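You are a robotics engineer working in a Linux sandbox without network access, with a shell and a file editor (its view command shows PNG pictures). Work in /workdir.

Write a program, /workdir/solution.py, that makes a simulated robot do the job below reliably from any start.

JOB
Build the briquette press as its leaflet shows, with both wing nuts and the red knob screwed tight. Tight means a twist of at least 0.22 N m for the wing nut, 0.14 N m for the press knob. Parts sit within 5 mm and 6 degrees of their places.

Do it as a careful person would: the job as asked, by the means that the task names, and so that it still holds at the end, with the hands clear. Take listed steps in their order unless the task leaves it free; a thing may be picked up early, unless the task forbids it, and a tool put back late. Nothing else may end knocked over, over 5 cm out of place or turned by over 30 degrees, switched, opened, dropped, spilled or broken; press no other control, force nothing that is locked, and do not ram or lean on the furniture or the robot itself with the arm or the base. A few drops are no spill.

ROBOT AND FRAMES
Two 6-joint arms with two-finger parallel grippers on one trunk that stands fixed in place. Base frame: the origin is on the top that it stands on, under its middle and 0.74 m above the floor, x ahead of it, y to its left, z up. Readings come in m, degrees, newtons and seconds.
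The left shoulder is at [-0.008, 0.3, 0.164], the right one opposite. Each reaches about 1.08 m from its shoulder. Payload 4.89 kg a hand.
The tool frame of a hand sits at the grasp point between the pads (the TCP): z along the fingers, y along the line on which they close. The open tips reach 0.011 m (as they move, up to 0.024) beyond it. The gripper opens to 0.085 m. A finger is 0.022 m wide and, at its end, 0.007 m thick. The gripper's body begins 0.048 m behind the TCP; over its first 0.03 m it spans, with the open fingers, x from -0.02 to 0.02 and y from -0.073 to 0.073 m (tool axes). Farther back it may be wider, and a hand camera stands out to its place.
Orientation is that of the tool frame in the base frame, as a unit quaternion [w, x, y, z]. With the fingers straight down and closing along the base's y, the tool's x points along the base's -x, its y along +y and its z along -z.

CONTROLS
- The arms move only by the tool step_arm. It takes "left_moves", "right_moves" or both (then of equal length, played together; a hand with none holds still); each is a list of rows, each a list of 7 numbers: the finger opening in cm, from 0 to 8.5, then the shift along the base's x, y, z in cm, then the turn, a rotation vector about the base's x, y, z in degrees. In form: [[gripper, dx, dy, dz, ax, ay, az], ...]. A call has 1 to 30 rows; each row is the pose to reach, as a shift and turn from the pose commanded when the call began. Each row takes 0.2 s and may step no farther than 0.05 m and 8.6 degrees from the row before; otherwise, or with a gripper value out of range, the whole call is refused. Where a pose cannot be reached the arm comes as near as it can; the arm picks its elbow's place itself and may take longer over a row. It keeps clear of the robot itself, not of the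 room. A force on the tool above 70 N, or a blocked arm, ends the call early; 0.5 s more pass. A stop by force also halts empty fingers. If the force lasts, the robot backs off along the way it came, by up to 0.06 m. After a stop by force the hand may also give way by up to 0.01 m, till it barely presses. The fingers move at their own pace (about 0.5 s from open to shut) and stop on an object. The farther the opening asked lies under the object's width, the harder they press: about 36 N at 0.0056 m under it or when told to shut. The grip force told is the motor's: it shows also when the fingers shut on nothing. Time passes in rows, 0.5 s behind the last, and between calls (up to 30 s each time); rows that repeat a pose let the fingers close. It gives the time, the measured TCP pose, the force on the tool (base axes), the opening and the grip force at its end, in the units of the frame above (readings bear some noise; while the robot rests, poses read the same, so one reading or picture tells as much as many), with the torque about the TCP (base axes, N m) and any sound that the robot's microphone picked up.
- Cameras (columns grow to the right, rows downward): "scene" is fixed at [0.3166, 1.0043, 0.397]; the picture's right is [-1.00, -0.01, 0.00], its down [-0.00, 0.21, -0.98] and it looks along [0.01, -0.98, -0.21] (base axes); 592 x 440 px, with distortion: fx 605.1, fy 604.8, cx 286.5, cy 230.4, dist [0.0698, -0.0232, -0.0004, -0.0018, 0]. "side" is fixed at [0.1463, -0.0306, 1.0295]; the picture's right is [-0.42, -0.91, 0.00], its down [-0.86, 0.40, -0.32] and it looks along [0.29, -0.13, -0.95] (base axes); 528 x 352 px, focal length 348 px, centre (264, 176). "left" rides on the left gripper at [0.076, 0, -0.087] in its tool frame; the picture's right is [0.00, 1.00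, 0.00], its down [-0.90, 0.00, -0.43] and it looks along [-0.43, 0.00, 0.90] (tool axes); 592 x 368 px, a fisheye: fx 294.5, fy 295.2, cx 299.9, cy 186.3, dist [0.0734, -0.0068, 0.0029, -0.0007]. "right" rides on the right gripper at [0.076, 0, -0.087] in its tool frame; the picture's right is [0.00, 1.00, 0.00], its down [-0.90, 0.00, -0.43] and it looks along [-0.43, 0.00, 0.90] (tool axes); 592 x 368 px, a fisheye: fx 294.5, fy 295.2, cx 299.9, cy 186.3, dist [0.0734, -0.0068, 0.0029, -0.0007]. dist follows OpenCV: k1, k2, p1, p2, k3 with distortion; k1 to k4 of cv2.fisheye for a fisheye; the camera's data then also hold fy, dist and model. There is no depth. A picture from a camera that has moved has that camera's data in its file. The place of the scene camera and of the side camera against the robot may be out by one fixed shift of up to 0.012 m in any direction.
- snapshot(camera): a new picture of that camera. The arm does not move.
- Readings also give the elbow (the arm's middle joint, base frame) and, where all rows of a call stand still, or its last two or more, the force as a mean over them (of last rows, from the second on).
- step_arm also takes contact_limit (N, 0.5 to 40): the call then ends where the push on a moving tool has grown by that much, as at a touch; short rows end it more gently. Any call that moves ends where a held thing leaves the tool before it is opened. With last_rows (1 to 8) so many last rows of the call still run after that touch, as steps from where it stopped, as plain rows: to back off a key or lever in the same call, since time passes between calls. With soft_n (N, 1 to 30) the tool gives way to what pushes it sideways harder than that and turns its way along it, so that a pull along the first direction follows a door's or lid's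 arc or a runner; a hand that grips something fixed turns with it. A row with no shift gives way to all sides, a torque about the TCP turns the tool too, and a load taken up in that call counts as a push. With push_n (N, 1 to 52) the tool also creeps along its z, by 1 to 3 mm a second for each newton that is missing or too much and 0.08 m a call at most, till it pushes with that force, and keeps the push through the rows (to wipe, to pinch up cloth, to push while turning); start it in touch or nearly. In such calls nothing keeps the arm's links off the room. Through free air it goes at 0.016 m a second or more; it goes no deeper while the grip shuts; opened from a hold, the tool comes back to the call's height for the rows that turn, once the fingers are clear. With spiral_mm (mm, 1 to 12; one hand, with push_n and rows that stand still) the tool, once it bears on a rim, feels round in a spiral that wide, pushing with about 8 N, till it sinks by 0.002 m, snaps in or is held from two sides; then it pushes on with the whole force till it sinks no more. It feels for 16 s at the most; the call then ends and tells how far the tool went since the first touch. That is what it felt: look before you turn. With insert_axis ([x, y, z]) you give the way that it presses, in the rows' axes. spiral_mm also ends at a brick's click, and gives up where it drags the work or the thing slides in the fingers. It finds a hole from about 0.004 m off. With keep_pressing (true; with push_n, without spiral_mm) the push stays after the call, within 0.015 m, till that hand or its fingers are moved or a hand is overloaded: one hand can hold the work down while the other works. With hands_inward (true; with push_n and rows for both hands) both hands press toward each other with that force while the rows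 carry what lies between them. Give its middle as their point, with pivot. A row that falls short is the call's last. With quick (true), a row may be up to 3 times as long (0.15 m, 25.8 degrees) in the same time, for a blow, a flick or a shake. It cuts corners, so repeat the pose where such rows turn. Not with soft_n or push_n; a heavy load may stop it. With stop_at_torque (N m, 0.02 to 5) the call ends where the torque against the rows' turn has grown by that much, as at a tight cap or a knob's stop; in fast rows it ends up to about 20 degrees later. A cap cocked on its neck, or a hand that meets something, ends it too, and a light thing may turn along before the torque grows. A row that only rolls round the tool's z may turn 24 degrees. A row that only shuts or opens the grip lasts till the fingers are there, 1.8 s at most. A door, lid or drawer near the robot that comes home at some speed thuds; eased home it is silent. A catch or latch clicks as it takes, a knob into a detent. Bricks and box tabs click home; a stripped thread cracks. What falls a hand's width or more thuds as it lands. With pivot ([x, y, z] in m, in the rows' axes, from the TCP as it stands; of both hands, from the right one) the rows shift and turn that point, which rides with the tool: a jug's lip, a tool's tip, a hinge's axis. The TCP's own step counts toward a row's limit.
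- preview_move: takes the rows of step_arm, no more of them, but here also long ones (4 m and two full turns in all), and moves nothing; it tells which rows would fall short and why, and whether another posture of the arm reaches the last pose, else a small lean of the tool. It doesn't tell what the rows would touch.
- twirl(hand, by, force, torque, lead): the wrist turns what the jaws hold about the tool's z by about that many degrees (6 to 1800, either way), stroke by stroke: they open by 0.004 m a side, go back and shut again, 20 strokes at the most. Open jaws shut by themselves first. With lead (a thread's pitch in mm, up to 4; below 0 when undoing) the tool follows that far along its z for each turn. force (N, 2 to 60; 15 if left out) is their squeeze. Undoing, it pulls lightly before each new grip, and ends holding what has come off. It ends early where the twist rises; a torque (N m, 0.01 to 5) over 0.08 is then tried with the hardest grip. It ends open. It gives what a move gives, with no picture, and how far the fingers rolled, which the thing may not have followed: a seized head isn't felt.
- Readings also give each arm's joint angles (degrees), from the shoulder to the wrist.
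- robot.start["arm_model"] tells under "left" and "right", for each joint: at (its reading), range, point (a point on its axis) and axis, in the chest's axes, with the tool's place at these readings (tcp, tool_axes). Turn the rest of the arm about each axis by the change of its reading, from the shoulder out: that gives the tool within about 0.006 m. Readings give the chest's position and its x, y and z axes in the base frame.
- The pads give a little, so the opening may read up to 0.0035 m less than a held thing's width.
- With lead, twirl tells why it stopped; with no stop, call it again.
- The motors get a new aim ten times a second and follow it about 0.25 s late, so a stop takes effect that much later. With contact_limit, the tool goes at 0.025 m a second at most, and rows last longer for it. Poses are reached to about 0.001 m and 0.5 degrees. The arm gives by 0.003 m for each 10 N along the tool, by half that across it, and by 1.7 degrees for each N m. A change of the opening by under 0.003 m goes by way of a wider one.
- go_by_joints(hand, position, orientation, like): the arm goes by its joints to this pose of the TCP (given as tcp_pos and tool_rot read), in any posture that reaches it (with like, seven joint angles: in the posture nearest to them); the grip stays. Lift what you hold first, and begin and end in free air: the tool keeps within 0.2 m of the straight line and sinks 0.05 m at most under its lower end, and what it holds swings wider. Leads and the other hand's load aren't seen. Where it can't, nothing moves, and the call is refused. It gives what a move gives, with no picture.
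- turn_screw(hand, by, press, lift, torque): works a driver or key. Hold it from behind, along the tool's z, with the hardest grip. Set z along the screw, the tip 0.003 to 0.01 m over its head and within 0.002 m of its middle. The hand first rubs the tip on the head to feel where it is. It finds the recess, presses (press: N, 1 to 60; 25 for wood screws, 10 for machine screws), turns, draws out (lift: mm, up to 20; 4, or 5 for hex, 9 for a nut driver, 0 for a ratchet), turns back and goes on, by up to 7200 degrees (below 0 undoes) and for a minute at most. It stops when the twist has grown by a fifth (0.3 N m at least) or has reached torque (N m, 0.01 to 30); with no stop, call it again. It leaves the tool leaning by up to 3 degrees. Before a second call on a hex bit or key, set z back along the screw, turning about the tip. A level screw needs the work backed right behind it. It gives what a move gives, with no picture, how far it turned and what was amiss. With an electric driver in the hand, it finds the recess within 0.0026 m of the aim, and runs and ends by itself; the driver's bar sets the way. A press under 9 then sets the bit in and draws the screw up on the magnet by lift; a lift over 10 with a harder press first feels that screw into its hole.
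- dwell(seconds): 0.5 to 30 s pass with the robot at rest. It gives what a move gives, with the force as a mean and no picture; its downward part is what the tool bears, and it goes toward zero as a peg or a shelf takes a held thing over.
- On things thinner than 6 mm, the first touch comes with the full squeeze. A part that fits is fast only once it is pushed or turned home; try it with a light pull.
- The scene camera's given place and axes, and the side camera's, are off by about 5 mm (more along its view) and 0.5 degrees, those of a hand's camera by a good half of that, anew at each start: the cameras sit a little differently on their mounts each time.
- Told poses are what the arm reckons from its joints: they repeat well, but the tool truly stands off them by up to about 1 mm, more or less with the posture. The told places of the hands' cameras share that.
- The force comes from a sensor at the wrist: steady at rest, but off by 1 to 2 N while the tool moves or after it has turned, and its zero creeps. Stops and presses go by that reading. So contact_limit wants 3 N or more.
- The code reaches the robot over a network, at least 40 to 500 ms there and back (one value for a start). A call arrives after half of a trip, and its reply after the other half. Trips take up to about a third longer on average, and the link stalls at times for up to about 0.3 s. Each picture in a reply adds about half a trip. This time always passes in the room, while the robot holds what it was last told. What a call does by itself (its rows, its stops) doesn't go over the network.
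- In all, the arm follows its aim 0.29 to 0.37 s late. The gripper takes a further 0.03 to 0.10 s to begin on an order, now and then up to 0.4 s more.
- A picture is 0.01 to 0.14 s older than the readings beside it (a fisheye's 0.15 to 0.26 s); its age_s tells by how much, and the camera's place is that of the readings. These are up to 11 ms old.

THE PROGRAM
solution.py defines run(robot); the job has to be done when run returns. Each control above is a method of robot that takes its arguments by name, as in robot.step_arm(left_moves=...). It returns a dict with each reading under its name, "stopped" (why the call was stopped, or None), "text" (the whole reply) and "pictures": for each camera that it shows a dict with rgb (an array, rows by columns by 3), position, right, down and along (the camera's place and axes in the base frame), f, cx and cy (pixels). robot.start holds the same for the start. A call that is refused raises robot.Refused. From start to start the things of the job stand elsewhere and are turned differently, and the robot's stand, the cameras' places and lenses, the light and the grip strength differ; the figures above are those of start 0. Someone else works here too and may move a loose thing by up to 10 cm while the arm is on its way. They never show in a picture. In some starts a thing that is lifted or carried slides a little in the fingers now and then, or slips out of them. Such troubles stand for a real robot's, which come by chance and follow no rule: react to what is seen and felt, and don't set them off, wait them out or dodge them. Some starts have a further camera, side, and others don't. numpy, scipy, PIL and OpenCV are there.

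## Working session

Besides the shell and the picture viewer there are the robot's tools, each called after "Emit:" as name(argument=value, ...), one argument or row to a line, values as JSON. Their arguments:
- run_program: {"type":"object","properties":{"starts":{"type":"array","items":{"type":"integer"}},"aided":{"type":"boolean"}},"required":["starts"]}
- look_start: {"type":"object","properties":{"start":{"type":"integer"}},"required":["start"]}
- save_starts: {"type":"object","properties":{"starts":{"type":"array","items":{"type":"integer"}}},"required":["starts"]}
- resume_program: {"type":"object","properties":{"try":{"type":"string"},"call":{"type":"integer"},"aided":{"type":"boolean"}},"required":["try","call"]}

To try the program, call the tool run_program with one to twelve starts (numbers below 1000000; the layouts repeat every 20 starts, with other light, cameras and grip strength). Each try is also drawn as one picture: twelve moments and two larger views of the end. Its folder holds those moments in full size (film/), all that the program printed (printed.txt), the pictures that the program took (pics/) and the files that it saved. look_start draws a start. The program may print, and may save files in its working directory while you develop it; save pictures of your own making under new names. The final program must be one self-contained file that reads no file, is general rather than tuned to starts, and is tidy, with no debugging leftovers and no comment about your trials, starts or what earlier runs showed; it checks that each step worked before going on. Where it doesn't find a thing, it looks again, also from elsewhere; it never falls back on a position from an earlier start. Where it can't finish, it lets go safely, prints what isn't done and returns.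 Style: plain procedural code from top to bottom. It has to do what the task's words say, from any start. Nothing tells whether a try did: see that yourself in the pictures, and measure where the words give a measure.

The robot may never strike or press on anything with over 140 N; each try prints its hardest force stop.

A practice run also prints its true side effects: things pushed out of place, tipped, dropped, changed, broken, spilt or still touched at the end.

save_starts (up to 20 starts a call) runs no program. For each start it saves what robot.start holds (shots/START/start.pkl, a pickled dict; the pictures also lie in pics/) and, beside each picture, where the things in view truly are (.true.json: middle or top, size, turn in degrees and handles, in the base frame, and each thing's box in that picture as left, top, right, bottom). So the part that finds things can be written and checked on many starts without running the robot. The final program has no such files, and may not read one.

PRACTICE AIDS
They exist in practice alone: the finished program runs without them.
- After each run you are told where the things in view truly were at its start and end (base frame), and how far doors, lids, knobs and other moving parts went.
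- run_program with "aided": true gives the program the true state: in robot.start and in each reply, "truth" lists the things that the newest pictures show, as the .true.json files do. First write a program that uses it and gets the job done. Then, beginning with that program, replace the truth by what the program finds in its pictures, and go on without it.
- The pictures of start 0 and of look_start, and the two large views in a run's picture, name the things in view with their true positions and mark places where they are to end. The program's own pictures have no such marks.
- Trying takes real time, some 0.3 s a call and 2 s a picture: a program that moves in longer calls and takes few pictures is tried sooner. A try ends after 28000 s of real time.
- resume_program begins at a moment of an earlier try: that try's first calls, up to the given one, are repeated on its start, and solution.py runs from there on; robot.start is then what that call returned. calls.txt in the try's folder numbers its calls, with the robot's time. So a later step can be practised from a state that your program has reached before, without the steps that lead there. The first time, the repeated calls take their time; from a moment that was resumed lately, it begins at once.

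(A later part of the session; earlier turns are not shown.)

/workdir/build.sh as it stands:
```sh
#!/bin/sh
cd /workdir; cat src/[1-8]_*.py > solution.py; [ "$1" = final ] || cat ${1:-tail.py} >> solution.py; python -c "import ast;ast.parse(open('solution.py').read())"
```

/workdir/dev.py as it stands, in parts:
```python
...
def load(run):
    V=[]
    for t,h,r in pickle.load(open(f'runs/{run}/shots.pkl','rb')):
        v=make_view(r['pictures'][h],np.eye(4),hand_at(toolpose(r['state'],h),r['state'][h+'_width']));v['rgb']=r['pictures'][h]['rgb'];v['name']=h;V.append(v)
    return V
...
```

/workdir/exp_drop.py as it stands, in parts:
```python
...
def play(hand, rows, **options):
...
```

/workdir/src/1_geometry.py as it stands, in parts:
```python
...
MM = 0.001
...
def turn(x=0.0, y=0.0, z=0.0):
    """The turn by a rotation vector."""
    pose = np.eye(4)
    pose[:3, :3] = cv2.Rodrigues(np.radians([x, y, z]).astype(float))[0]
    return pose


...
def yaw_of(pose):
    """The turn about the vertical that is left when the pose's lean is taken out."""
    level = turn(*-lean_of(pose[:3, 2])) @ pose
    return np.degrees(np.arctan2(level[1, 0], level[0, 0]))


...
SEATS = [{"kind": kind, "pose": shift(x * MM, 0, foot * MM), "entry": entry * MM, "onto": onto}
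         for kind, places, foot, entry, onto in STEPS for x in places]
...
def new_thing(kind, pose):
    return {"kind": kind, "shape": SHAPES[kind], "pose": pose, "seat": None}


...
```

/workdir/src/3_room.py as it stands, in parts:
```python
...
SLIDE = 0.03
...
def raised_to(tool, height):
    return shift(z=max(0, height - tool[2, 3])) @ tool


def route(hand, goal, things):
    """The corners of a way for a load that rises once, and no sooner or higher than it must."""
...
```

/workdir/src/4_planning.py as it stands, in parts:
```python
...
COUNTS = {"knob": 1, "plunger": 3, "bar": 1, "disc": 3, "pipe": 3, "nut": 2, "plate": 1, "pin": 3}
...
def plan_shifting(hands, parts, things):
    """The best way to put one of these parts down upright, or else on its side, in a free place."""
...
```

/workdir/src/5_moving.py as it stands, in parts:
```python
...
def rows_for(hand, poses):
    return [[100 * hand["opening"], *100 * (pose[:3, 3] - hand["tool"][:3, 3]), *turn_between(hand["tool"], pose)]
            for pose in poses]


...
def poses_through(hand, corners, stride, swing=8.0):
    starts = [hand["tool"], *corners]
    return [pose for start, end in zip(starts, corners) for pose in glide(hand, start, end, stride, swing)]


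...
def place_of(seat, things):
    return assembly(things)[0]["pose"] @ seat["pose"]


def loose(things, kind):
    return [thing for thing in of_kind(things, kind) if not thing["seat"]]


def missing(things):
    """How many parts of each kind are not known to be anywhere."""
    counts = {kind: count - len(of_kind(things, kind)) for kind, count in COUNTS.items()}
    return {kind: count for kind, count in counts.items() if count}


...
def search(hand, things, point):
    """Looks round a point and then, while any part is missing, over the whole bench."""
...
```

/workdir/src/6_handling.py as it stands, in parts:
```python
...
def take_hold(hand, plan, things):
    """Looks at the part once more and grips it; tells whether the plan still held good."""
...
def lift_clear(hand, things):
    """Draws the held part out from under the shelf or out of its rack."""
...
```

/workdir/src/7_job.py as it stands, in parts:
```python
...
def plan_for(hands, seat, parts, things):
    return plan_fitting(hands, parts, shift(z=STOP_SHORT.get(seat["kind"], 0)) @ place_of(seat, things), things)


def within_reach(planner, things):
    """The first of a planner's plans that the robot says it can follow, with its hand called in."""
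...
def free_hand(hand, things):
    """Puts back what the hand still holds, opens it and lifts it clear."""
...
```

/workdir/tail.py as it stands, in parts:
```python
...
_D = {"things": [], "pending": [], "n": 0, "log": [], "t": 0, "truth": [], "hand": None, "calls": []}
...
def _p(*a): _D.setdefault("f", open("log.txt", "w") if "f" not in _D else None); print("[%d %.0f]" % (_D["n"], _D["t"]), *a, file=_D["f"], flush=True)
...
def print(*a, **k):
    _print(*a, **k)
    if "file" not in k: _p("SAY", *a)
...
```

Emit:
run_program(
  starts=[22,23,25,29,30,33],
  aided=true,
)

```text
start 22: the program ran to its end; ended at 400 s after 248 calls; force stops 0; side effects: none; picture: runs/019_start22/film.png
truly, at the start (base frame, m): press base middle [0.373, -0.11, 0.054], turned -88.0 degrees; core pin middle [0.505, 0.152, 0.055], turned -90.0 degrees; ejector disc middle [0.177, 0.051, 0.008], turned -106.0 degrees; press pipe middle [0.352, 0.152, 0.038], turned -104.0 degrees; hollow plunger middle [0.323, -0.286, 0.056], turned -92.0 degrees; core pin middle [0.505, 0.108, 0.055], turned -90.0 degrees; ejector disc middle [0.231, 0.163, 0.008], turned -60.0 degrees; press pipe middle [0.498, -0.009, 0.038], turned -77.0 degrees; hollow plunger middle [0.347, -0.446, 0.056], turned -72.0 degrees; core pin middle [0.505, 0.064, 0.055], turned -90.0 degrees; ejector disc middle [0.424, 0.064, 0.008], turned -94.0 degrees; press pipe middle [0.418, 0.126, 0.038], turned -95.0 degrees; hollow plunger middle [0.382, -0.299, 0.056], turned -108.0 degrees; guide plate middle [0.227, -0.125, 0.017], turned -89.0 degrees; press bar middle [0.513, -0.177, 0.016], turned -79.0 degrees; wing nut middle [0.26, -0.335, 0.013], turned -61.0 degrees
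truly, at the end (base frame, m): press base middle [0.373, -0.11, 0.054], turned -88.0 degrees; core pin middle [0.373, -0.11, 0.054], turned -107.0 degrees; ejector disc middle [0.177, 0.051, 0.008], turned -106.0 degrees; press pipe middle [0.352, 0.152, 0.038], turned -104.0 degrees; hollow plunger middle [0.323, -0.286, 0.056], turned -92.0 degrees; core pin middle [0.376, -0.174, 0.054], turned -118.0 degrees; ejector disc middle [0.231, 0.163, 0.008], turned -60.0 degrees; press pipe middle [0.498, -0.009, 0.038], turned -77.0 degrees; hollow plunger middle [0.347, -0.446, 0.056], turned -72.0 degrees; core pin middle [0.456, -0.386, 0.005], turned -180.0 degrees; ejector disc middle [0.424, 0.064, 0.008], turned -94.0 degrees; press pipe middle [0.418, 0.126, 0.038], turned -95.0 degrees; hollow plunger middle [0.382, -0.299, 0.056], turned -108.0 degrees; guide plate middle [0.227, -0.125, 0.017], turned -89.0 degrees; press bar middle [0.516, -0.178, 0.016], turned -82.0 degrees; wing nut middle [0.26, -0.335, 0.013], turned -61.0 degrees
Trouble with a pin: it left the fingers.
Not fitted: pin, disc, disc, disc, pipe, pipe, pipe, plate, plunger, plunger, plunger, bar, knob
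t 399.6 calls 248 cpu 47

start 23: the program ran to its end; ended at 175 s after 95 calls; force stops 0; side effects: none; picture: runs/019_start23/film.png
truly, at the start (base frame, m): press base middle [0.379, -0.154, 0.054], turned -96.0 degrees; core pin middle [0.512, 0.094, 0.055], turned -91.0 degrees; ejector disc middle [0.137, -0.02, 0.008], turned -69.0 degrees; press pipe middle [0.348, 0.135, 0.038], turned -71.0 degrees; hollow plunger middle [0.5, -0.298, 0.056], turned -92.0 degrees; core pin middle [0.511, 0.05, 0.055], turned -91.0 degrees; ejector disc middle [0.159, 0.116, 0.008], turned -122.0 degrees; press pipe middle [0.422, 0.05, 0.038], turned -64.0 degrees; hollow plunger middle [0.393, -0.441, 0.056], turned -90.0 degrees; core pin middle [0.51, 0.006, 0.055], turned -91.0 degrees; ejector disc middle [0.313, 0.051, 0.008], turned -89.0 degrees; press pipe middle [0.45, 0.17, 0.038], turned -75.0 degrees; hollow plunger middle [0.457, -0.363, 0.056], turned -90.0 degrees; guide plate middle [0.226, -0.158, 0.017], turned -84.0 degrees; press bar middle [0.515, -0.17, 0.016], turned -109.0 degrees; wing nut middle [0.221, -0.34, 0.013], turned -77.0 degrees
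truly, at the end (base frame, m): press base middle [0.379, -0.154, 0.054], turned -96.0 degrees; core pin middle [0.379, -0.154, 0.054], turned -106.0 degrees; ejector disc middle [0.137, -0.02, 0.008], turned -69.0 degrees; press pipe middle [0.348, 0.135, 0.038], turned -71.0 degrees; hollow plunger middle [0.5, -0.298, 0.056], turned -92.0 degrees; core pin middle [0.372, -0.218, 0.054], turned -116.0 degrees; ejector disc middle [0.159, 0.116, 0.008], turned -122.0 degrees; press pipe middle [0.422, 0.05, 0.038], turned -64.0 degrees; hollow plunger middle [0.393, -0.441, 0.056], turned -90.0 degrees; core pin middle [0.485, -0.184, 0.005], turned -20.0 degrees; ejector disc middle [0.313, 0.051, 0.008], turned -89.0 degrees; press pipe middle [0.45, 0.17, 0.038], turned -75.0 degrees; hollow plunger middle [0.457, -0.363, 0.056], turned -90.0 degrees; guide plate middle [0.226, -0.158, 0.017], turned -84.0 degrees; press bar middle [0.515, -0.17, 0.016], turned -109.0 degrees; wing nut middle [0.221, -0.34, 0.013], turned -77.0 degrees
Trouble with a pin: it left the fingers.
Trouble with a pin: there is no room to grip it.
Trouble with a pin: there is no room to grip it.
Trouble with a pin: there is no room to grip it.
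Not fitted: pin, disc, disc, disc, pipe, pipe, pipe, plate, plunger, plunger, plunger, bar, knob
t 175.1 calls 95 cpu 27

start 25: the program ran to its end; ended at 193 s after 95 calls; force stops 0; side effects: none; picture: runs/019_start25/film.png
truly, at the start (base frame, m): press base middle [0.38, -0.155, 0.054], turned -84.0 degrees; core pin middle [0.498, 0.105, 0.055], turned -103.0 degrees; ejector disc middle [0.161, 0.003, 0.008], turned -54.0 degrees; press pipe middle [0.311, 0.162, 0.038], turned -93.0 degrees; hollow plunger middle [0.396, -0.343, 0.056], turned -87.0 degrees; core pin middle [0.489, 0.062, 0.055], turned -103.0 degrees; ejector disc middle [0.188, 0.132, 0.008], turned -110.0 degrees; press pipe middle [0.402, 0.066, 0.038], turned -98.0 degrees; hollow plunger middle [0.403, -0.428, 0.056], turned -79.0 degrees; core pin middle [0.479, 0.019, 0.055], turned -103.0 degrees; ejector disc middle [0.247, 0.072, 0.008], turned -98.0 degrees; press pipe middle [0.392, 0.131, 0.038], turned -75.0 degrees; hollow plunger middle [0.509, -0.436, 0.056], turned -62.0 degrees; guide plate middle [0.262, -0.13, 0.017], turned -88.0 degrees; press bar middle [0.501, -0.229, 0.016], turned -75.0 degrees; wing nut middle [0.22, -0.345, 0.013], turned -47.0 degrees
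truly, at the end (base frame, m): press base middle [0.38, -0.155, 0.054], turned -84.0 degrees; core pin middle [0.38, -0.155, 0.054], turned -124.0 degrees; ejector disc middle [0.161, 0.003, 0.008], turned -54.0 degrees; press pipe middle [0.311, 0.162, 0.038], turned -93.0 degrees; hollow plunger middle [0.396, -0.343, 0.056], turned -87.0 degrees; core pin middle [0.402, -0.096, 0.029], turned 108.0 degrees; ejector disc middle [0.188, 0.132, 0.008], turned -110.0 degrees; press pipe middle [0.402, 0.066, 0.038], turned -98.0 degrees; hollow plunger middle [0.403, -0.428, 0.056], turned -79.0 degrees; core pin middle [0.387, -0.219, 0.054], turned -125.0 degrees; ejector disc middle [0.247, 0.072, 0.008], turned -98.0 degrees; press pipe middle [0.392, 0.131, 0.038], turned -75.0 degrees; hollow plunger middle [0.509, -0.436, 0.056], turned -62.0 degrees; guide plate middle [0.262, -0.13, 0.017], turned -88.0 degrees; press bar middle [0.501, -0.229, 0.016], turned -75.0 degrees; wing nut middle [0.22, -0.345, 0.013], turned -47.0 degrees
Trouble with a pin: it left the fingers.
Trouble with a pin: there is no room to grip it.
Trouble with a pin: there is no room to grip it.
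Trouble with a pin: there is no room to grip it.
Not fitted: pin, disc, disc, disc, pipe, pipe, pipe, plate, plunger, plunger, plunger, bar, knob
t 192.5 calls 95 cpu 29

start 29: the program ran to its end; ended at 453 s after 238 calls; force stops 0; side effects: none; picture: runs/019_start29/film.png
truly, at the start (base frame, m): press base middle [0.376, -0.12, 0.054], turned -97.0 degrees; core pin middle [0.49, 0.107, 0.055], turned -87.0 degrees; ejector disc middle [0.229, 0.079, 0.008], turned -104.0 degrees; press pipe middle [0.333, 0.142, 0.038], turned -107.0 degrees; hollow plunger middle [0.475, -0.332, 0.056], turned -55.0 degrees; core pin middle [0.492, 0.063, 0.055], turned -87.0 degrees; ejector disc middle [0.166, 0.051, 0.008], turned -80.0 degrees; press pipe middle [0.409, 0.065, 0.038], turned -86.0 degrees; hollow plunger middle [0.342, -0.311, 0.056], turned -115.0 degrees; core pin middle [0.495, 0.019, 0.055], turned -87.0 degrees; ejector disc middle [0.348, 0.077, 0.008], turned -97.0 degrees; press pipe middle [0.418, 0.135, 0.038], turned -103.0 degrees; hollow plunger middle [0.399, -0.298, 0.056], turned -89.0 degrees; guide plate middle [0.216, -0.137, 0.017], turned -74.0 degrees; press bar middle [0.497, -0.146, 0.016], turned -98.0 degrees; wing nut middle [0.204, -0.323, 0.013], turned -46.0 degrees
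truly, at the end (base frame, m): press base middle [0.376, -0.12, 0.054], turned -97.0 degrees; core pin middle [0.383, -0.056, 0.054], turned -96.0 degrees; ejector disc middle [0.368, -0.184, 0.032], turned -122.0 degrees; press pipe middle [0.383, -0.055, 0.062], turned -134.0 degrees; hollow plunger middle [0.475, -0.332, 0.056], turned -55.0 degrees; core pin middle [0.376, -0.12, 0.054], turned -96.0 degrees; ejector disc middle [0.375, -0.12, 0.032], turned -117.0 degrees; press pipe middle [0.369, -0.184, 0.062], turned -103.0 degrees; hollow plunger middle [0.342, -0.311, 0.056], turned -115.0 degrees; core pin middle [0.369, -0.183, 0.054], turned -96.0 degrees; ejector disc middle [0.382, -0.056, 0.032], turned -116.0 degrees; press pipe middle [0.375, -0.119, 0.062], turned -121.0 degrees; hollow plunger middle [0.399, -0.298, 0.056], turned -89.0 degrees; guide plate middle [0.266, -0.123, 0.012], turned -87.0 degrees; press bar middle [0.312, 0.116, 0.016], turned 30.0 degrees; wing nut middle [0.204, -0.323, 0.013], turned -46.0 degrees
Trouble with a pipe: it left the fingers.
Trouble with a bar: it left the fingers.
Trouble with a plate: it left the fingers.
Trouble with a plate: there is no room to grip it.
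Trouble with a plate: there is no room to grip it.
Trouble with a plate: there is no room to grip it.
Not fitted: plate, plunger, plunger, plunger, bar, knob
t 452.6 calls 238 cpu 73

start 30: the program ran to its end; ended at 197 s after 107 calls; force stops 0; side effects: none; picture: runs/019_start30/film.png
truly, at the start (base frame, m): press base middle [0.386, -0.161, 0.054], turned -97.0 degrees; core pin middle [0.503, 0.079, 0.055], turned -84.0 degrees; ejector disc middle [0.138, -0.079, 0.008], turned -121.0 degrees; press pipe middle [0.319, 0.175, 0.038], turned -96.0 degrees; hollow plunger middle [0.401, -0.357, 0.056], turned -99.0 degrees; core pin middle [0.507, 0.035, 0.055], turned -84.0 degrees; ejector disc middle [0.247, 0.078, 0.008], turned -59.0 degrees; press pipe middle [0.429, 0.022, 0.038], turned -104.0 degrees; hollow plunger middle [0.313, -0.45, 0.056], turned -98.0 degrees; core pin middle [0.512, -0.009, 0.055], turned -84.0 degrees; ejector disc middle [0.309, 0.043, 0.008], turned -75.0 degrees; press pipe middle [0.409, 0.13, 0.038], turned -108.0 degrees; hollow plunger middle [0.523, -0.424, 0.056], turned -89.0 degrees; guide plate middle [0.231, -0.15, 0.017], turned -99.0 degrees; press bar middle [0.503, -0.229, 0.016], turned -92.0 degrees; wing nut middle [0.169, -0.333, 0.013], turned -77.0 degrees
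truly, at the end (base frame, m): press base middle [0.386, -0.161, 0.054], turned -97.0 degrees; core pin middle [0.386, -0.161, 0.054], turned -112.0 degrees; ejector disc middle [0.138, -0.079, 0.008], turned -121.0 degrees; press pipe middle [0.319, 0.175, 0.038], turned -96.0 degrees; hollow plunger middle [0.401, -0.357, 0.056], turned -99.0 degrees; core pin middle [0.408, -0.136, 0.029], turned -22.0 degrees; ejector disc middle [0.247, 0.078, 0.008], turned -59.0 degrees; press pipe middle [0.429, 0.022, 0.038], turned -104.0 degrees; hollow plunger middle [0.313, -0.45, 0.056], turned -98.0 degrees; core pin middle [0.379, -0.224, 0.054], turned -97.0 degrees; ejector disc middle [0.309, 0.043, 0.008], turned -75.0 degrees; press pipe middle [0.409, 0.13, 0.038], turned -108.0 degrees; hollow plunger middle [0.523, -0.424, 0.056], turned -89.0 degrees; guide plate middle [0.231, -0.15, 0.017], turned -99.0 degrees; press bar middle [0.503, -0.229, 0.016], turned -92.0 degrees; wing nut middle [0.169, -0.333, 0.013], turned -77.0 degrees
Trouble with a pin: it left the fingers.
Trouble with a pin: there is no room to grip it.
Trouble with a pin: there is no room to grip it.
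Trouble with a pin: there is no room to grip it.
Not fitted: pin, disc, disc, disc, pipe, pipe, pipe, plate, plunger, plunger, plunger, bar, knob
t 196.5 calls 107 cpu 26

start 33: the program ran to its end; ended at 700 s after 350 calls; force stops 1, the hardest at 70 N; side effects: none; picture: runs/019_start33/film.png
truly, at the start (base frame, m): press base middle [0.393, -0.137, 0.054], turned -87.0 degrees; core pin middle [0.506, 0.132, 0.055], turned -80.0 degrees; ejector disc middle [0.241, 0.037, 0.008], turned -82.0 degrees; press pipe middle [0.341, 0.171, 0.038], turned -117.0 degrees; hollow plunger middle [0.505, -0.275, 0.056], turned -64.0 degrees; core pin middle [0.514, 0.089, 0.055], turned -80.0 degrees; ejector disc middle [0.174, 0.047, 0.008], turned -69.0 degrees; press pipe middle [0.431, 0.052, 0.038], turned -75.0 degrees; hollow plunger middle [0.44, -0.322, 0.056], turned -53.0 degrees; core pin middle [0.522, 0.046, 0.055], turned -80.0 degrees; ejector disc middle [0.364, 0.054, 0.008], turned -90.0 degrees; press pipe middle [0.439, 0.143, 0.038], turned -107.0 degrees; hollow plunger middle [0.417, -0.453, 0.056], turned -93.0 degrees; guide plate middle [0.245, -0.135, 0.017], turned -75.0 degrees; press bar middle [0.506, -0.125, 0.016], turned -79.0 degrees; wing nut middle [0.193, -0.309, 0.013], turned -92.0 degrees
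truly, at the end (base frame, m): press base middle [0.391, -0.137, 0.054], turned -87.0 degrees; core pin middle [0.388, -0.073, 0.054], turned -87.0 degrees; ejector disc middle [0.392, -0.136, 0.032], turned -122.0 degrees; press pipe middle [0.392, -0.137, 0.062], turned -154.0 degrees; hollow plunger middle [0.39, -0.073, 0.096], turned -41.0 degrees; core pin middle [0.392, -0.137, 0.054], turned -87.0 degrees; ejector disc middle [0.388, -0.072, 0.032], turned -106.0 degrees; press pipe middle [0.395, -0.201, 0.062], turned -70.0 degrees; hollow plunger middle [0.492, -0.234, 0.041], turned -55.0 degrees; core pin middle [0.395, -0.2, 0.054], turned -97.0 degrees; ejector disc middle [0.395, -0.201, 0.032], turned -90.0 degrees; press pipe middle [0.388, -0.073, 0.062], turned 155.0 degrees; hollow plunger middle [0.391, -0.136, 0.096], turned -110.0 degrees; guide plate middle [0.39, -0.137, 0.094], turned -87.0 degrees; press bar middle [0.336, 0.115, 0.016], turned 0.0 degrees; wing nut middle [0.193, -0.309, 0.013], turned -92.0 degrees
Trouble with a pipe: it left the fingers.
Trouble with a bar: it left the fingers.
Trouble with a plate: it left the fingers.
Trouble with a plunger: it left the fingers.
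Trouble with a plunger: it met something on the way down.
Trouble putting it back: stopped in row 15 (left hand): the force on the tool passed its limit at 70 N (the readings are from after the stop); the commanded pose is now the measured one.
Trouble with a plunger: there is no room to grip it.
Trouble with a plunger: there is no room to grip it.
Trouble with a plunger: there is no room to grip it.
Not fitted: plunger, bar, knob
t 699.7 calls 350 cpu 100
```

```bash
cd /workdir && cut -c1-190 runs/019_start22/log.txt | sed -n 18,70p
```

```text
[59 108]   in hand 1.14 [ 0.1 -0.4 -0.3  0.   0.4 -0. ] truth-est [-0.1 -0.8 -0.2] tilt 1
[59 108]   base True 1.14 [ 0.2 -0.2 -0. ]
[61 112]   down 4.6 stop [-0.1, 0.2, 0.7]
[64 114]   base True 1.15 [-0.2  0.1  0. ]
[64 114]   seated 1 1.39 [ 0.2 -0.3  0.  -0.   0.3 -0. ] truth-est [-0.8 -0.6 -0. ] tilt 0
[66 114] PICK r pin [506.7 152.8   5. ] tilt 0 lean 0 cost 3.2 w 10
[68 118]   seen 1.20 [-0.8  0.7  0.   0.   0.  -0. ] truth-est [-1. -0.  0.] tilt 0
[70 122]   down -0.4  [0.2, 0.4, -0.3]
[71 123] picked True w 10.0
[74 128]   in hand 1.13 [-0.1 -0.6 -0.4 -0.   0.2 -0. ] truth-est [-0.  -0.2 -0.9] tilt 0
[74 128]   base True 1.10 [ 0.1 -0.1  0. ]
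[76 132]   down 4.7 stop [-0.7, 0.4, 0.2]
[79 134]   base True 1.06 [-0.  -0.1 -0. ]
[79 134]   seated 1 1.35 [ 0.1 -0.2  0.  -0.1  0.2 -0. ] truth-est [-1.3 -0.4  0. ] tilt 0
[81 134] PICK r pin [ 477.  -153.6    5. ] tilt 90 lean 0 cost 4.7 w 10
[83 142]   seen 1.13 [ 0.9  0.   1.   0.  -2.2 -0. ] truth-est [-1.2  0.6 -0. ] tilt 90
[85 147]   down 0.1  [0.3, 0.7, 0.0]
[86 148] picked True w 10.0
[89 154]   in hand 1.20 [ 0.1  0.7 -0.1  0.  -0.1 -0. ] truth-est [-0.9  0.2  0.4] tilt 90
[91 158]   down 2.9 stop [0.9, 0.1, 0.7]
[95 161] PICK r pin [ 456. -438.    5.] tilt 90 lean 0 cost 0.5 w 10
[97 166]   seen 1.36 [-1.3  0.  -0.2  0.  -0.3 -0. ] truth-est [-1.6  1.2 -0. ] tilt 90
[99 171]   down 0.3  [0.0, 0.0, 0.5]
[100 172] picked True w 10.0
[103 175]   in hand 1.08 [ 0.6  0.5 -0.3 -0.  -0.3  0. ] truth-est [-0.4 -0.1  0.2] tilt 89
[105 180]   down 3.0 stop [0.3, -0.1, 1.1]
[109 183] PICK r pin [ 456. -438.    5.] tilt 90 lean 0 cost 0.5 w 10
[111 187]   seen 1.16 [-0.1  0.  -0.7  0.   0.8  0. ] truth-est [-0.4  0.7 -0. ] tilt 90
[113 192]   down -0.6  [-0.3, 0.0, -0.4]
[114 193] picked True w 9.6
[117 196]   in hand 1.17 [-0.5  0.6  0.5 -0.   0.3  0. ] truth-est [-0.4  0.2 -0. ] tilt 90
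[119 201]   down 2.9 stop [0.7, -0.1, 1.5]
[123 204] PICK r pin [ 456. -438.    5.] tilt 90 lean 0 cost 0.5 w 10
[125 208]   seen 1.14 [-1.4  0.  -0.1  0.  -1.2 -0. ] truth-est [-2.4  0.2 -0. ] tilt 90
[127 214]   down -0.1  [0.1, 0.3, -0.6]
[128 215] picked True w 9.6
[131 218]   in hand 1.02 [ 0.7  0.  18.5 -0.  12.6 -0. ] truth-est [-0.2  0.4  7.6] tilt 90
[133 223]   down 5.1 stop [0.2, 0.1, -0.3]
[137 226] PICK r pin [ 456. -438.    5.] tilt 90 lean 0 cost 0.6 w 10
[139 230]   seen 1.39 [-1.1  0.  -1.5  0.  -0.4 -0. ] truth-est [-1.5  2.5 -0. ] tilt 90
[141 235]   down 0.0  [-0.3, -0.5, 0.0]
[142 236] picked True w 10.0
[145 239]   in hand 1.06 [-0.5  0.4 -0.2 -0.   0.1 -0. ] truth-est [-0.4  2.4 -0.8] tilt 89
[147 244]   down 3.5 stop [0.4, 0.2, 0.3]
[151 247] PICK r pin [ 456. -438.    5.] tilt 90 lean 0 cost 0.5 w 10
[153 251]   seen 1.37 [ 0.4  0.   1.2  0.  -0.7 -0. ] truth-est [-1.2  0.8 -0. ] tilt 90
[155 256]   down 0.3  [-0.4, 0.2, -0.4]
[156 257] picked True w 10.0
[159 261]   in hand 1.28 [ 0.6  0.6  0.2  0.  -0.1  0. ] truth-est [-0.8  0.4  0.3] tilt 90
[161 265]   down 2.7 stop [0.3, 0.2, 0.3]
[165 268] PICK r pin [ 456. -438.    5.] tilt 90 lean 0 cost 0.5 w 10
[167 272]   seen 1.32 [ 0.3  0.  -0.5  0.   0.2  0. ] truth-est [-0.5  1.5 -0. ] tilt 90
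[169 278]   down 0.0  [0.3, 0.5, 0.0]
```

```bash
cd /workdir && cat dev.py show.py ed.py t_plan.py
```

```text
import glob,pickle,time,sys
for f in sorted(glob.glob('/workdir/src/[1-8]_*.py')): exec(compile(open(f).read(),f,'exec'))
np.set_printoptions(suppress=True,precision=2,linewidth=200)
from layouts import truth
NAME={'base':'press base','pin':'core pin','disc':'ejector disc','pipe':'press pipe','plate':'guide plate','nut':'wing nut','plunger':'hollow plunger','bar':'press bar'}
def toolpose(r,h):
    q=r[h+'_tool_rot'];T=shift(*r[h+'_tcp_pos']);T[:3,:3]=Rotation.from_quat([*q[1:],q[0]]).as_matrix();return T
def load(run):
    V=[]
    for t,h,r in pickle.load(open(f'runs/{run}/shots.pkl','rb')):
        v=make_view(r['pictures'][h],np.eye(4),hand_at(toolpose(r['state'],h),r['state'][h+'_width']));v['rgb']=r['pictures'][h]['rgb'];v['name']=h;V.append(v)
    return V
def draw(v,things,scale=2,hand=False):
    im=cv2.resize(v['rgb'][:,:,::-1],None,fx=scale,fy=scale,interpolation=cv2.INTER_CUBIC);im=(255*(im/255.)**.75).astype(np.uint8)
    for t in things:
        P=outline(t,v,without(things,t))[0]
        for x,y in (project(v,P)+.5)*scale-.5: cv2.circle(im,(int(round(x)),int(round(y))),1 if scale>2 else 0,(255,255,0),-1)
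    if hand:
        for s in v['hand']['shape']['solids'][:7]:
            for e in s['edges']:
                for x,y in (project(v,apply(v['hand']['pose'],e[0]))+.5)*scale-.5: cv2.circle(im,(int(round(x)),int(round(y))),1,(0,255,0),-1)
    return im[::-1,::-1].copy()
def sheet(L,n,f='v/a.png'):
    L=list(L)
    while len(L)%n:L.append(L[0]*0)
    cv2.imwrite(f,np.vstack([np.hstack(L[j:j+n]) for j in range(0,len(L),n)]))
from PIL import Image
def logged(run):
    L,C=pickle.load(open(f'runs/{run}/log.pkl','rb'))
    F=sorted(glob.glob(f'runs/{run}/pics/*.png'),key=lambda f:int(f.split('/')[-1].split('_')[0]))[-len(L):]
    for e,f in zip(L,F):e['file']=f
    return {e['n']:e for e in L},C
def logview(run,e):
    rgb=np.array(Image.open(e['file']).convert('RGB'))
    v=make_view(dict(e['pic'],rgb=rgb),e['mount'],hand_at(e['tool'],e['width']));v['rgb']=rgb
    T=[dict(new_thing(k,p),seat=SEATS[s-1] if s and k!="base" else None) for k,p,s in e['things']]
    return v,T
# show.py RUN [crop=x0,y0,x1,y1] [s=scale] [raw] n n n
from dev import *
run=sys.argv[1];L,C=logged(run);crop=None;s=1;raw=False;ns=[];cols=2
for a in sys.argv[2:]:
    if a.startswith('crop='):crop=eval(a[5:])
    elif a.startswith('s='):s=eval(a[2:])
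    elif a.startswith('c='):cols=eval(a[2:])
    elif a=='raw':raw=True
    else:ns.append(int(a))
O=[]
for n in ns:
    v,T=logview(run,L[n]);im=draw(v,[] if raw else T,s)
    if crop: im=im[int(crop[1]*s):int(crop[3]*s),int(crop[0]*s):int(crop[2]*s)].copy()
    cv2.putText(im,str(n),(5,15),0,.5,(0,255,255));O.append(im)
sheet(O,min(cols,len(O)))
import glob
def sub(n,a,b):
    f=glob.glob(f'/workdir/src/{n}_*.py')[0] if isinstance(n,int) else n
    s=open(f).read();assert s.count(a)==1,(f,a,s.count(a));open(f,'w').write(s.replace(a,b))
def redef(n,name,new):
    import re
    f=glob.glob(f'/workdir/src/{n}_*.py')[0];s=open(f).read()
    m=re.search(r'^def %s\(.*?(?=\n\n\n|\n\Z)'%name,s,re.S|re.M);assert m,name
    open(f,'w').write(s[:m.start()]+new.strip('\n')+s[m.end():] if new.strip() else s[:m.start()-3]+s[m.end():])
from dev import *
import dev
class R: start=pickle.load(open('shots/0/start.pkl','rb'))
def world(s):
    import os
    if os.path.exists(f'v/full{s}.pkl'): W=pickle.load(open(f'v/full{s}.pkl','rb'));return [dict(t,seat=None,shape=SHAPES.get(t['kind'],t['shape'])) for t in W]
    V=load(f'008_start{s}');W=[new_thing(k,p) for k,p in pickle.load(open(f'v/world{s}.pkl','rb'))][:2]
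    for h in('left','right'): fit([[w] for w in W],[v for v in V if v['name']==h],[],reaches=(9,7,5,3,2,1.5),camera_play=CAMERA_PLAY)
    W+=find_shelf(V)+[new_thing('rest',shift(z=-.012)@W[1]['pose'])];find_standing(V,W);W.append(find_clutter(V,W))
    pickle.dump(W,open(f'v/full{s}.pkl','wb'));return W
def use(p): h=p['hand'];h['parked']=False;h['other']['parked']=True;h['other']['tool']=parking_way(h['other'])[-1];h['tool']=shift(z=.1)@p['goal']@p['grasp']
def desc(p): return p['hand']['side'][0].upper()+'%.0f/%.0f'%(tilt_of(p['tool']@DOWN),tilt_of(p['goal']@p['grasp']@DOWN))+' c%.1f'%p['cost']

def ready(hand,seat,W,o,early=False):
    kind=seat['kind']
    for k in range(3):
        p=plan_for(hand,seat,loose(W,kind),W+[new_thing(x["kind"], place_of(x, W)) for x in open_seats(W) if early and x["entry"] < seat["entry"]])
        if p and (not early or tilt_of(p['tool']@DOWN)<5):return p
        p=plan_shifting(hand,loose(W,kind),W)
        if not p:return
        o.append(f'[shift {kind} {desc(p)} w{p["width"]*1000:.0f} {(p["part"]["pose"][:2,3]*1000).round()}->{(p["goal"][:2,3]*1000).round()}]');p['part']['pose']=p['goal'];use(p)
if __name__=='__main__':
  for s in map(int,sys.argv[1:]):
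    W=world(s);hand=new_hands(R);hand[0]['parked']=True;o=[];t0=time.process_time()
    while open_seats(W):
        seat=next_seat(W)
        kind=seat['kind']
        if kind=='plate':ready(hand,SEATS[-2],W,o,True)
        p=ready(hand,seat,W,o)
        if not p: o.append(kind+' FAIL');part=loose(W,kind)[0];part['pose']=place_of(seat,W);part['seat']=seat;continue
        if not desc(p).startswith('R0/0') or p['cost']>6: o.append(f'{kind[:3]} {desc(p).replace("0/0 ","")}')
        p['part']['pose']=p['goal']@shift(z=-STOP_SHORT.get(kind,0));p['part']['seat']=seat;use(p)
    print(s,len(W),'cpu %.0f'%(time.process_time()-t0),'|'.join(o),flush=True)
```

```bash
cd /workdir && for s in 29 33; do grep -A9 INJECT runs/019_start$s/log.txt | grep -v "base True\|picked" | cut -c1-170; done; tail -32 runs/019_start33/log.txt | cut -c1-170
```

```text
[140 241] INJECT pipe row 9 [401.1  38.3 216.5]
[141 245] SAY Trouble with a pipe: it left the fingers.
[149 257]   stock 3 cpu 2 {} []
[151 257] PICK r pipe [402.7  43.1   0. ] tilt 0 lean 0 cost 1.9 w 41
[153 261]   seen 1.03 [ 0.4 -0.2  0.   0.   0.  -0. ] truth-est [ 0.9 -0.9  0.5] tilt 0
[155 266]   down -0.5  [-0.6, -0.2, 0.6]
[158 271]   in hand 1.08 [-0.4  0.5  0.  -0.  -0.2  0. ] truth-est [ 0.9 -0.7  0. ] tilt 0
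--
[184 324] INJECT bar row 14 [371.4  32.1 197.7]
[185 329] SAY Trouble with a bar: it left the fingers.
[193 344]   stock 3 cpu 2 {} [('bar', array([375.6,  80.9,  24.7]), 7)]
[195 344] PICK r bar [376.4  82.5   9.3] tilt 7 lean 7 cost 5.1 w 36
[197 356]   seen 0.94 [-0.5 -0.6 -0.1 -0.   0.  -0. ] truth-est [-0.3 -1.2 -8.7] tilt 180
[199 362]   down 0.1  [0.8, 0.1, -0.9]
[202 367]   in hand 0.90 [-1.5  0.4  0.1 -0.   0.1 -0. ] truth-est [-0.1 -0.9 -8.8] tilt 179
[204 370]   down 11.8 stop [0.3, 0.0, 1.4]
--
[213 384] INJECT plate row 5 [ 283.4 -115.7  107.8]
[214 387] SAY Trouble with a plate: it left the fingers.
[222 403]   stock 3 cpu 2 {} []
[222 403] SAY Trouble with a plate: there is no room to grip it.
[229 422]   stock 3 cpu 1 {} []
[229 422] SAY Trouble with a plate: there is no room to grip it.
[236 441]   stock 3 cpu 1 {} []
[140 244] INJECT pipe row 12 [413.4 -12.2 216.4]
[141 249]    ! step_arm  {'heard': 'thud'}
[141 249] SAY Trouble with a pipe: it left the fingers.
[149 264]   seated 3 NO 0.53
[149 264]   seated 3 NO 0.52
[149 264]   stock 3 cpu 4 {} [('pipe', array([443.8, 106.4,  20.5]), 90)]
[151 264] PICK r pipe [342.4 172.3   0. ] tilt 0 lean 0 cost 3.4 w 41
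[153 271]   seen 1.09 [-0.9 -0.8  0.   0.   0.  -0. ] truth-est [-0.5 -0.5  0.5] tilt 0
[155 275]   down 0.3  [0.0, -0.1, 0.7]
--
[199 367] INJECT bar row 11 [400.4  25.7 148. ]
[200 372]    ! step_arm  {'heard': 'thud'}
[200 372] SAY Trouble with a bar: it left the fingers.
[208 388]   stock 3 cpu 2 {} []
[210 388] PICK r bar [405.9  25.1   0. ] tilt 0 lean 0 cost 7.6 w 8
[212 400]   seen 1.19 [0.5 0.6 0.  0.  0.  0. ] truth-est [-0.3 -0.5  0.5] tilt 0
[214 404]   down -0.2  [-0.2, -0.2, 0.0]
[217 408]   in hand 1.20 [-0.4 -0.3 -0.1 -0.   0.1  0. ] truth-est [ 0.3 -0.9 -0.1] tilt 0
--
[228 426] INJECT plate row 3 [ 282.4 -137.9   78.2]
[229 429] SAY Trouble with a plate: it left the fingers.
[237 445]   stock 3 cpu 2 {} []
[239 445] PICK r plate [ 268.4 -134.8   12. ] tilt 0 lean 0 cost 5.5 w 58
[241 451]   seen 1.24 [-0.8  0.4  0.   0.   0.   0. ] truth-est [-0.1 -0.3  0. ] tilt 0
[243 456]   down 0.2  [-0.1, 0.1, 0.4]
[246 460]   in hand 1.20 [ 0.3 -0.3  0.8  0.   0.3  0. ] truth-est [0.2 0.7 0.4] tilt 0
--
[283 536] INJECT plunger row 9 [ 415.9 -229.1  243.3]
[284 540]    ! step_arm  {'heard': 'thud'}
[284 540] SAY Trouble with a plunger: it left the fingers.
[292 553]   seated 3 NO 0.00
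[292 553]   seated 3 NO 0.00
[292 553]   stock 3 cpu 7 {} [('plunger', array([ 491.8, -230.3,   40.9]), 90)]
[294 553] PICK r plunger [ 418.6 -453.1    0. ] tilt 0 lean 0 cost 5.5 w 34
[296 565]   seen 1.28 [-0.6  1.2  0.   0.   0.   0. ] truth-est [-1.3 -1.   0. ] tilt 0
[298 570]   down -0.6  [-0.1, 0.0, -0.2]
[292 553]   seated 3 NO 0.00
[292 553]   stock 3 cpu 7 {} [('plunger', array([ 491.8, -230.3,   40.9]), 90)]
[294 553] PICK r plunger [ 418.6 -453.1    0. ] tilt 0 lean 0 cost 5.5 w 34
[296 565]   seen 1.28 [-0.6  1.2  0.   0.   0.   0. ] truth-est [-1.3 -1.   0. ] tilt 0
[298 570]   down -0.6  [-0.1, 0.0, -0.2]
[299 572] picked True w 34.3
[301 577]   in hand 0.96 [-0.4  0.2  0.1  0.  -0.1  0. ] truth-est [-1.6 -0.6  0.1] tilt 0
[301 577]   base True 1.09 [0.2 0.4 0.2]
[303 584]   down 3.8 stop [0.5, 0.2, 0.0]
[306 586]   base True 1.09 [0.1 0.1 0.1]
[306 586]   seated 1 1.21 [0.9 0.4 0.  0.3 0.2 0. ] truth-est [-0.7 -1.2 -0. ] tilt 0
[311 601] PICK l plunger [ 435.8 -230.5   40.9] tilt 90 lean 30 cost 12.8 w 34
[314 610]   seen 0.69 [-1.4  0.   9.4 -0.   0.1  0. ] truth-est [-7.2 -0.4 -0.9] tilt 63
[316 614]   down -0.5  [-0.1, -1.0, 0.0]
[317 615] picked True w 34.0
[319 620]   in hand 0.45 [ 2.  -0.  -6.3 -0.   1.7 -0. ] truth-est [-5.5 -4.2 -9.6] tilt 63
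[321 622]   down 33.5 stop [-0.6, -0.4, -0.4]
[321 622] SAY Trouble with a plunger: it met something on the way down.
[322 626]    ! step_arm stopped in row 15 (left hand): the force on the tool passed its limit at 70 N (the readings are from after the {}
[322 626] SAY Trouble putting it back: stopped in row 15 (left hand): the force on the tool passed its limit at 70 N (the readings are from after the stop); the commanded
[334 656]   base True 1.09 [ 0.2 -0.4 -0. ]
[334 656]   seated 3 NO 0.00
[334 656]   stock 3 cpu 3 {} [('plunger', array([ 481.3, -228.2,   16.9]), 90)]
[334 656] SAY Trouble with a plunger: there is no room to grip it.
[341 674]   base True 1.08 [-0.1  0.1  0.1]
[341 674]   stock 3 cpu 1 {} [('plunger', array([ 481.2, -228.2,   16.9]), 90)]
[341 674] SAY Trouble with a plunger: there is no room to grip it.
[348 691]   base True 1.09 [ 0.1 -0.1 -0. ]
[348 691]   stock 3 cpu 1 {} [('plunger', array([ 480.9, -228.2,   16.9]), 90)]
[348 691] SAY Trouble with a plunger: there is no room to grip it.
[350 700] SAY Not fitted: plunger, bar, knob
[350 700] SAY t 699.7 calls 350 cpu 100
```

```bash
cd /workdir && grep -l "left the fingers" runs/01[0-7]*/log.txt | while read f; do grep -q INJECT $f || { echo $f; grep -A2 "left the fingers" $f | grep -v PICK | cut -c1-150; }; done; ls runs | wc -l
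```

```text
runs/013_start16/log.txt
[109 236] SAY Trouble with a pipe: it left the fingers.
[117 254]   base True 1.10 [-0.5 -0.1  0. ]
[117 254]   stock 3 cpu 2 {} []
--
[344 828] SAY Trouble with a nut: it left the fingers.
[352 843]   base True 1.03 [-0.3  0.3 -0. ]
[352 843]   seated 3 NO 0.00
--
[362 870] SAY Trouble with a nut: it left the fingers.
[370 888]   base True 1.02 [-0.2 -0.  -0. ]
[370 888]   seated 3 NO 0.00
--
[393 946] SAY Trouble with a nut: it left the fingers.
[401 966]   base True 1.02 [0.  0.1 0. ]
[401 966]   stock 3 cpu 1 {} []
--
[493 1178] SAY Trouble with a plunger: it left the fingers.
[501 1193]   base True 1.19 [-0.1 -0.2 -0.2]
[501 1193]   seated 3 NO 0.00
runs/013_start6/log.txt
[275 535] SAY Trouble with a nut: it left the fingers.
[283 553]   base True 1.15 [-0.2  0.1  0. ]
[283 553]   stock 3 cpu 1 {} []
runs/014_start1/log.txt
[99 184] SAY Trouble with a disc: it left the fingers.
[107 199]   base True 1.05 [-0.5  0.1  0. ]
[107 199]   stock 3 cpu 2 {} []
--
[215 405] SAY Trouble with a nut: it left the fingers.
[223 418]   base True 1.11 [-0.3 -0.3 -0. ]
[223 418]   stock 3 cpu 1 {} []
runs/014_start6/log.txt
[172 335] SAY Trouble with a bar: it left the fingers.
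[180 353]   base True 1.12 [-0.6  0.2  0.1]
[180 353]   stock 3 cpu 2 {} []
runs/015_start14/log.txt
[213 437] SAY Trouble with a nut: it left the fingers.
[224 467]   base True 1.07 [-15.4  -3.6   4.7]
[224 467] SAY ~~~~~~~^^^^^^^^^^^^^^^
runs/015_start16/log.txt
[40 94] SAY Trouble with a pin: it left the fingers.
[48 110]   base True 1.12 [-0.3  0.1  0. ]
[48 110]   stock 3 cpu 3 {} []
--
[222 478] SAY Trouble with a nut: it left the fingers.
[233 508]   base True 1.07 [-6.3  8.8  4.5]
[233 508] SAY ~~~~~~~^^^^^^^^^^^^^^^
runs/015_start6/log.txt
[211 405] SAY Trouble with a nut: it left the fingers.
[222 433]   base True 1.06 [-16.   -4.6   3.2]
[222 433] SAY ~~~~~~~^^^^^^^^^^^^^^^
runs/017_start28/log.txt
[623 1406] SAY Trouble with a knob: it left the fingers.
[631 1421]   base True 1.10 [-0.1 -0.7  0.3]
[631 1421]   stock 3 cpu 1 {} []
--
[650 1464] SAY Trouble with a knob: it left the fingers.
[658 1484]   base True 1.18 [ 14.2  28.5 -10.2]
[658 1484]   stock 3 cpu 2 {} []
57
```

```bash
cd /workdir && cp tail.py exp_fall.py && cat >> exp_fall.py <<'E'
_D["limit"] = 1500
def build_press(hands, things):
    _D["things"] = things
    rng = np.random.default_rng(int(hands[0]["robot"].start["pictures"]["left"]["rgb"].sum()))
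    for t in things: t["fresh"] = True
    for i in (16, 10, 11, 15, 0, 1, 3, 6, 7, 12, 13, 9):
        seat = SEATS[i]; kind = seat["kind"]
        parts = [p for p in loose(things, kind) if p.get("fresh")]
        if not parts: continue
        virtual = [new_thing(s["kind"], place_of(s, things)) for s in SEATS[:i]]
        try:
            plan = within_reach(lambda: plan_for(hands[1:], seat, parts, things) or plan_shifting(hands[1:], parts, things), things)
            if not plan: continue
            hand = plan["hand"]
            if not take_hold(hand, plan, things): continue
            lift_clear(hand, things)
            above = raised_to(place_of(seat, things) @ turn(z=yaw_of(inv(place_of(seat, things)) @ plan["goal"])), seat["entry"] + SLIDE + 2 * MM)
            poses = poses_through(hand, route(hand, above @ hand["load"]["grasp"], things + virtual), 0.03)
            poses += [poses[-1]] * 12
            k = int(rng.integers(1, 5) if kind == "pin" else rng.integers(5, 11))
            rows = rows_for(hand, poses[:k + 3])
            for r in rows[k:]: r[0] = min(8.5, 100 * hand["width"] + 1)
            _p("INJECT", kind, "row", k, (poses[k] @ inv(hand["load"]["grasp"]))[:3, 3] * 1000)
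            hand["load"] = None; hand["opening"] = rows[-1][0] / 100
            play(hand, rows)
        except Mishap as m: print(m)
        at = hands[1]["tool"][:3, 3]
        free_hand(hands[1], things)
        search(hands[1], things, at)
        for k, c in missing(things).items(): COUNTS[k] -= c
E
./build.sh exp_fall.py; python - <<'E'
import json;print(json.load(open('shots/0/pics/000_right.true.json')) if 0 else '')
import pickle;L,C=pickle.load(open('runs/019_start33/log.pkl','rb'));print([t for t in L[-1]['truth'] if 'plunger' in t['name']])
E
```

```text
[{'name': 'hollow plunger', 'centre': [0.39, -0.073, 0.096], 'size': [0.034, 0.034, 0.112], 'yaw': -41.0, 'tilt': 0, 'foot_top_z': [0.04, 0.152]}, {'name': 'hollow plunger', 'centre': [0.492, -0.234, 0.041], 'size': [0.034, 0.034, 0.112], 'yaw': -55.0, 'tilt': 66, 'foot_top_z': [-0.003, 0.086]}, {'name': 'hollow plunger', 'centre': [0.391, -0.136, 0.096], 'size': [0.034, 0.034, 0.112], 'yaw': -110.0, 'tilt': 0, 'foot_top_z': [0.04, 0.152]}]
```

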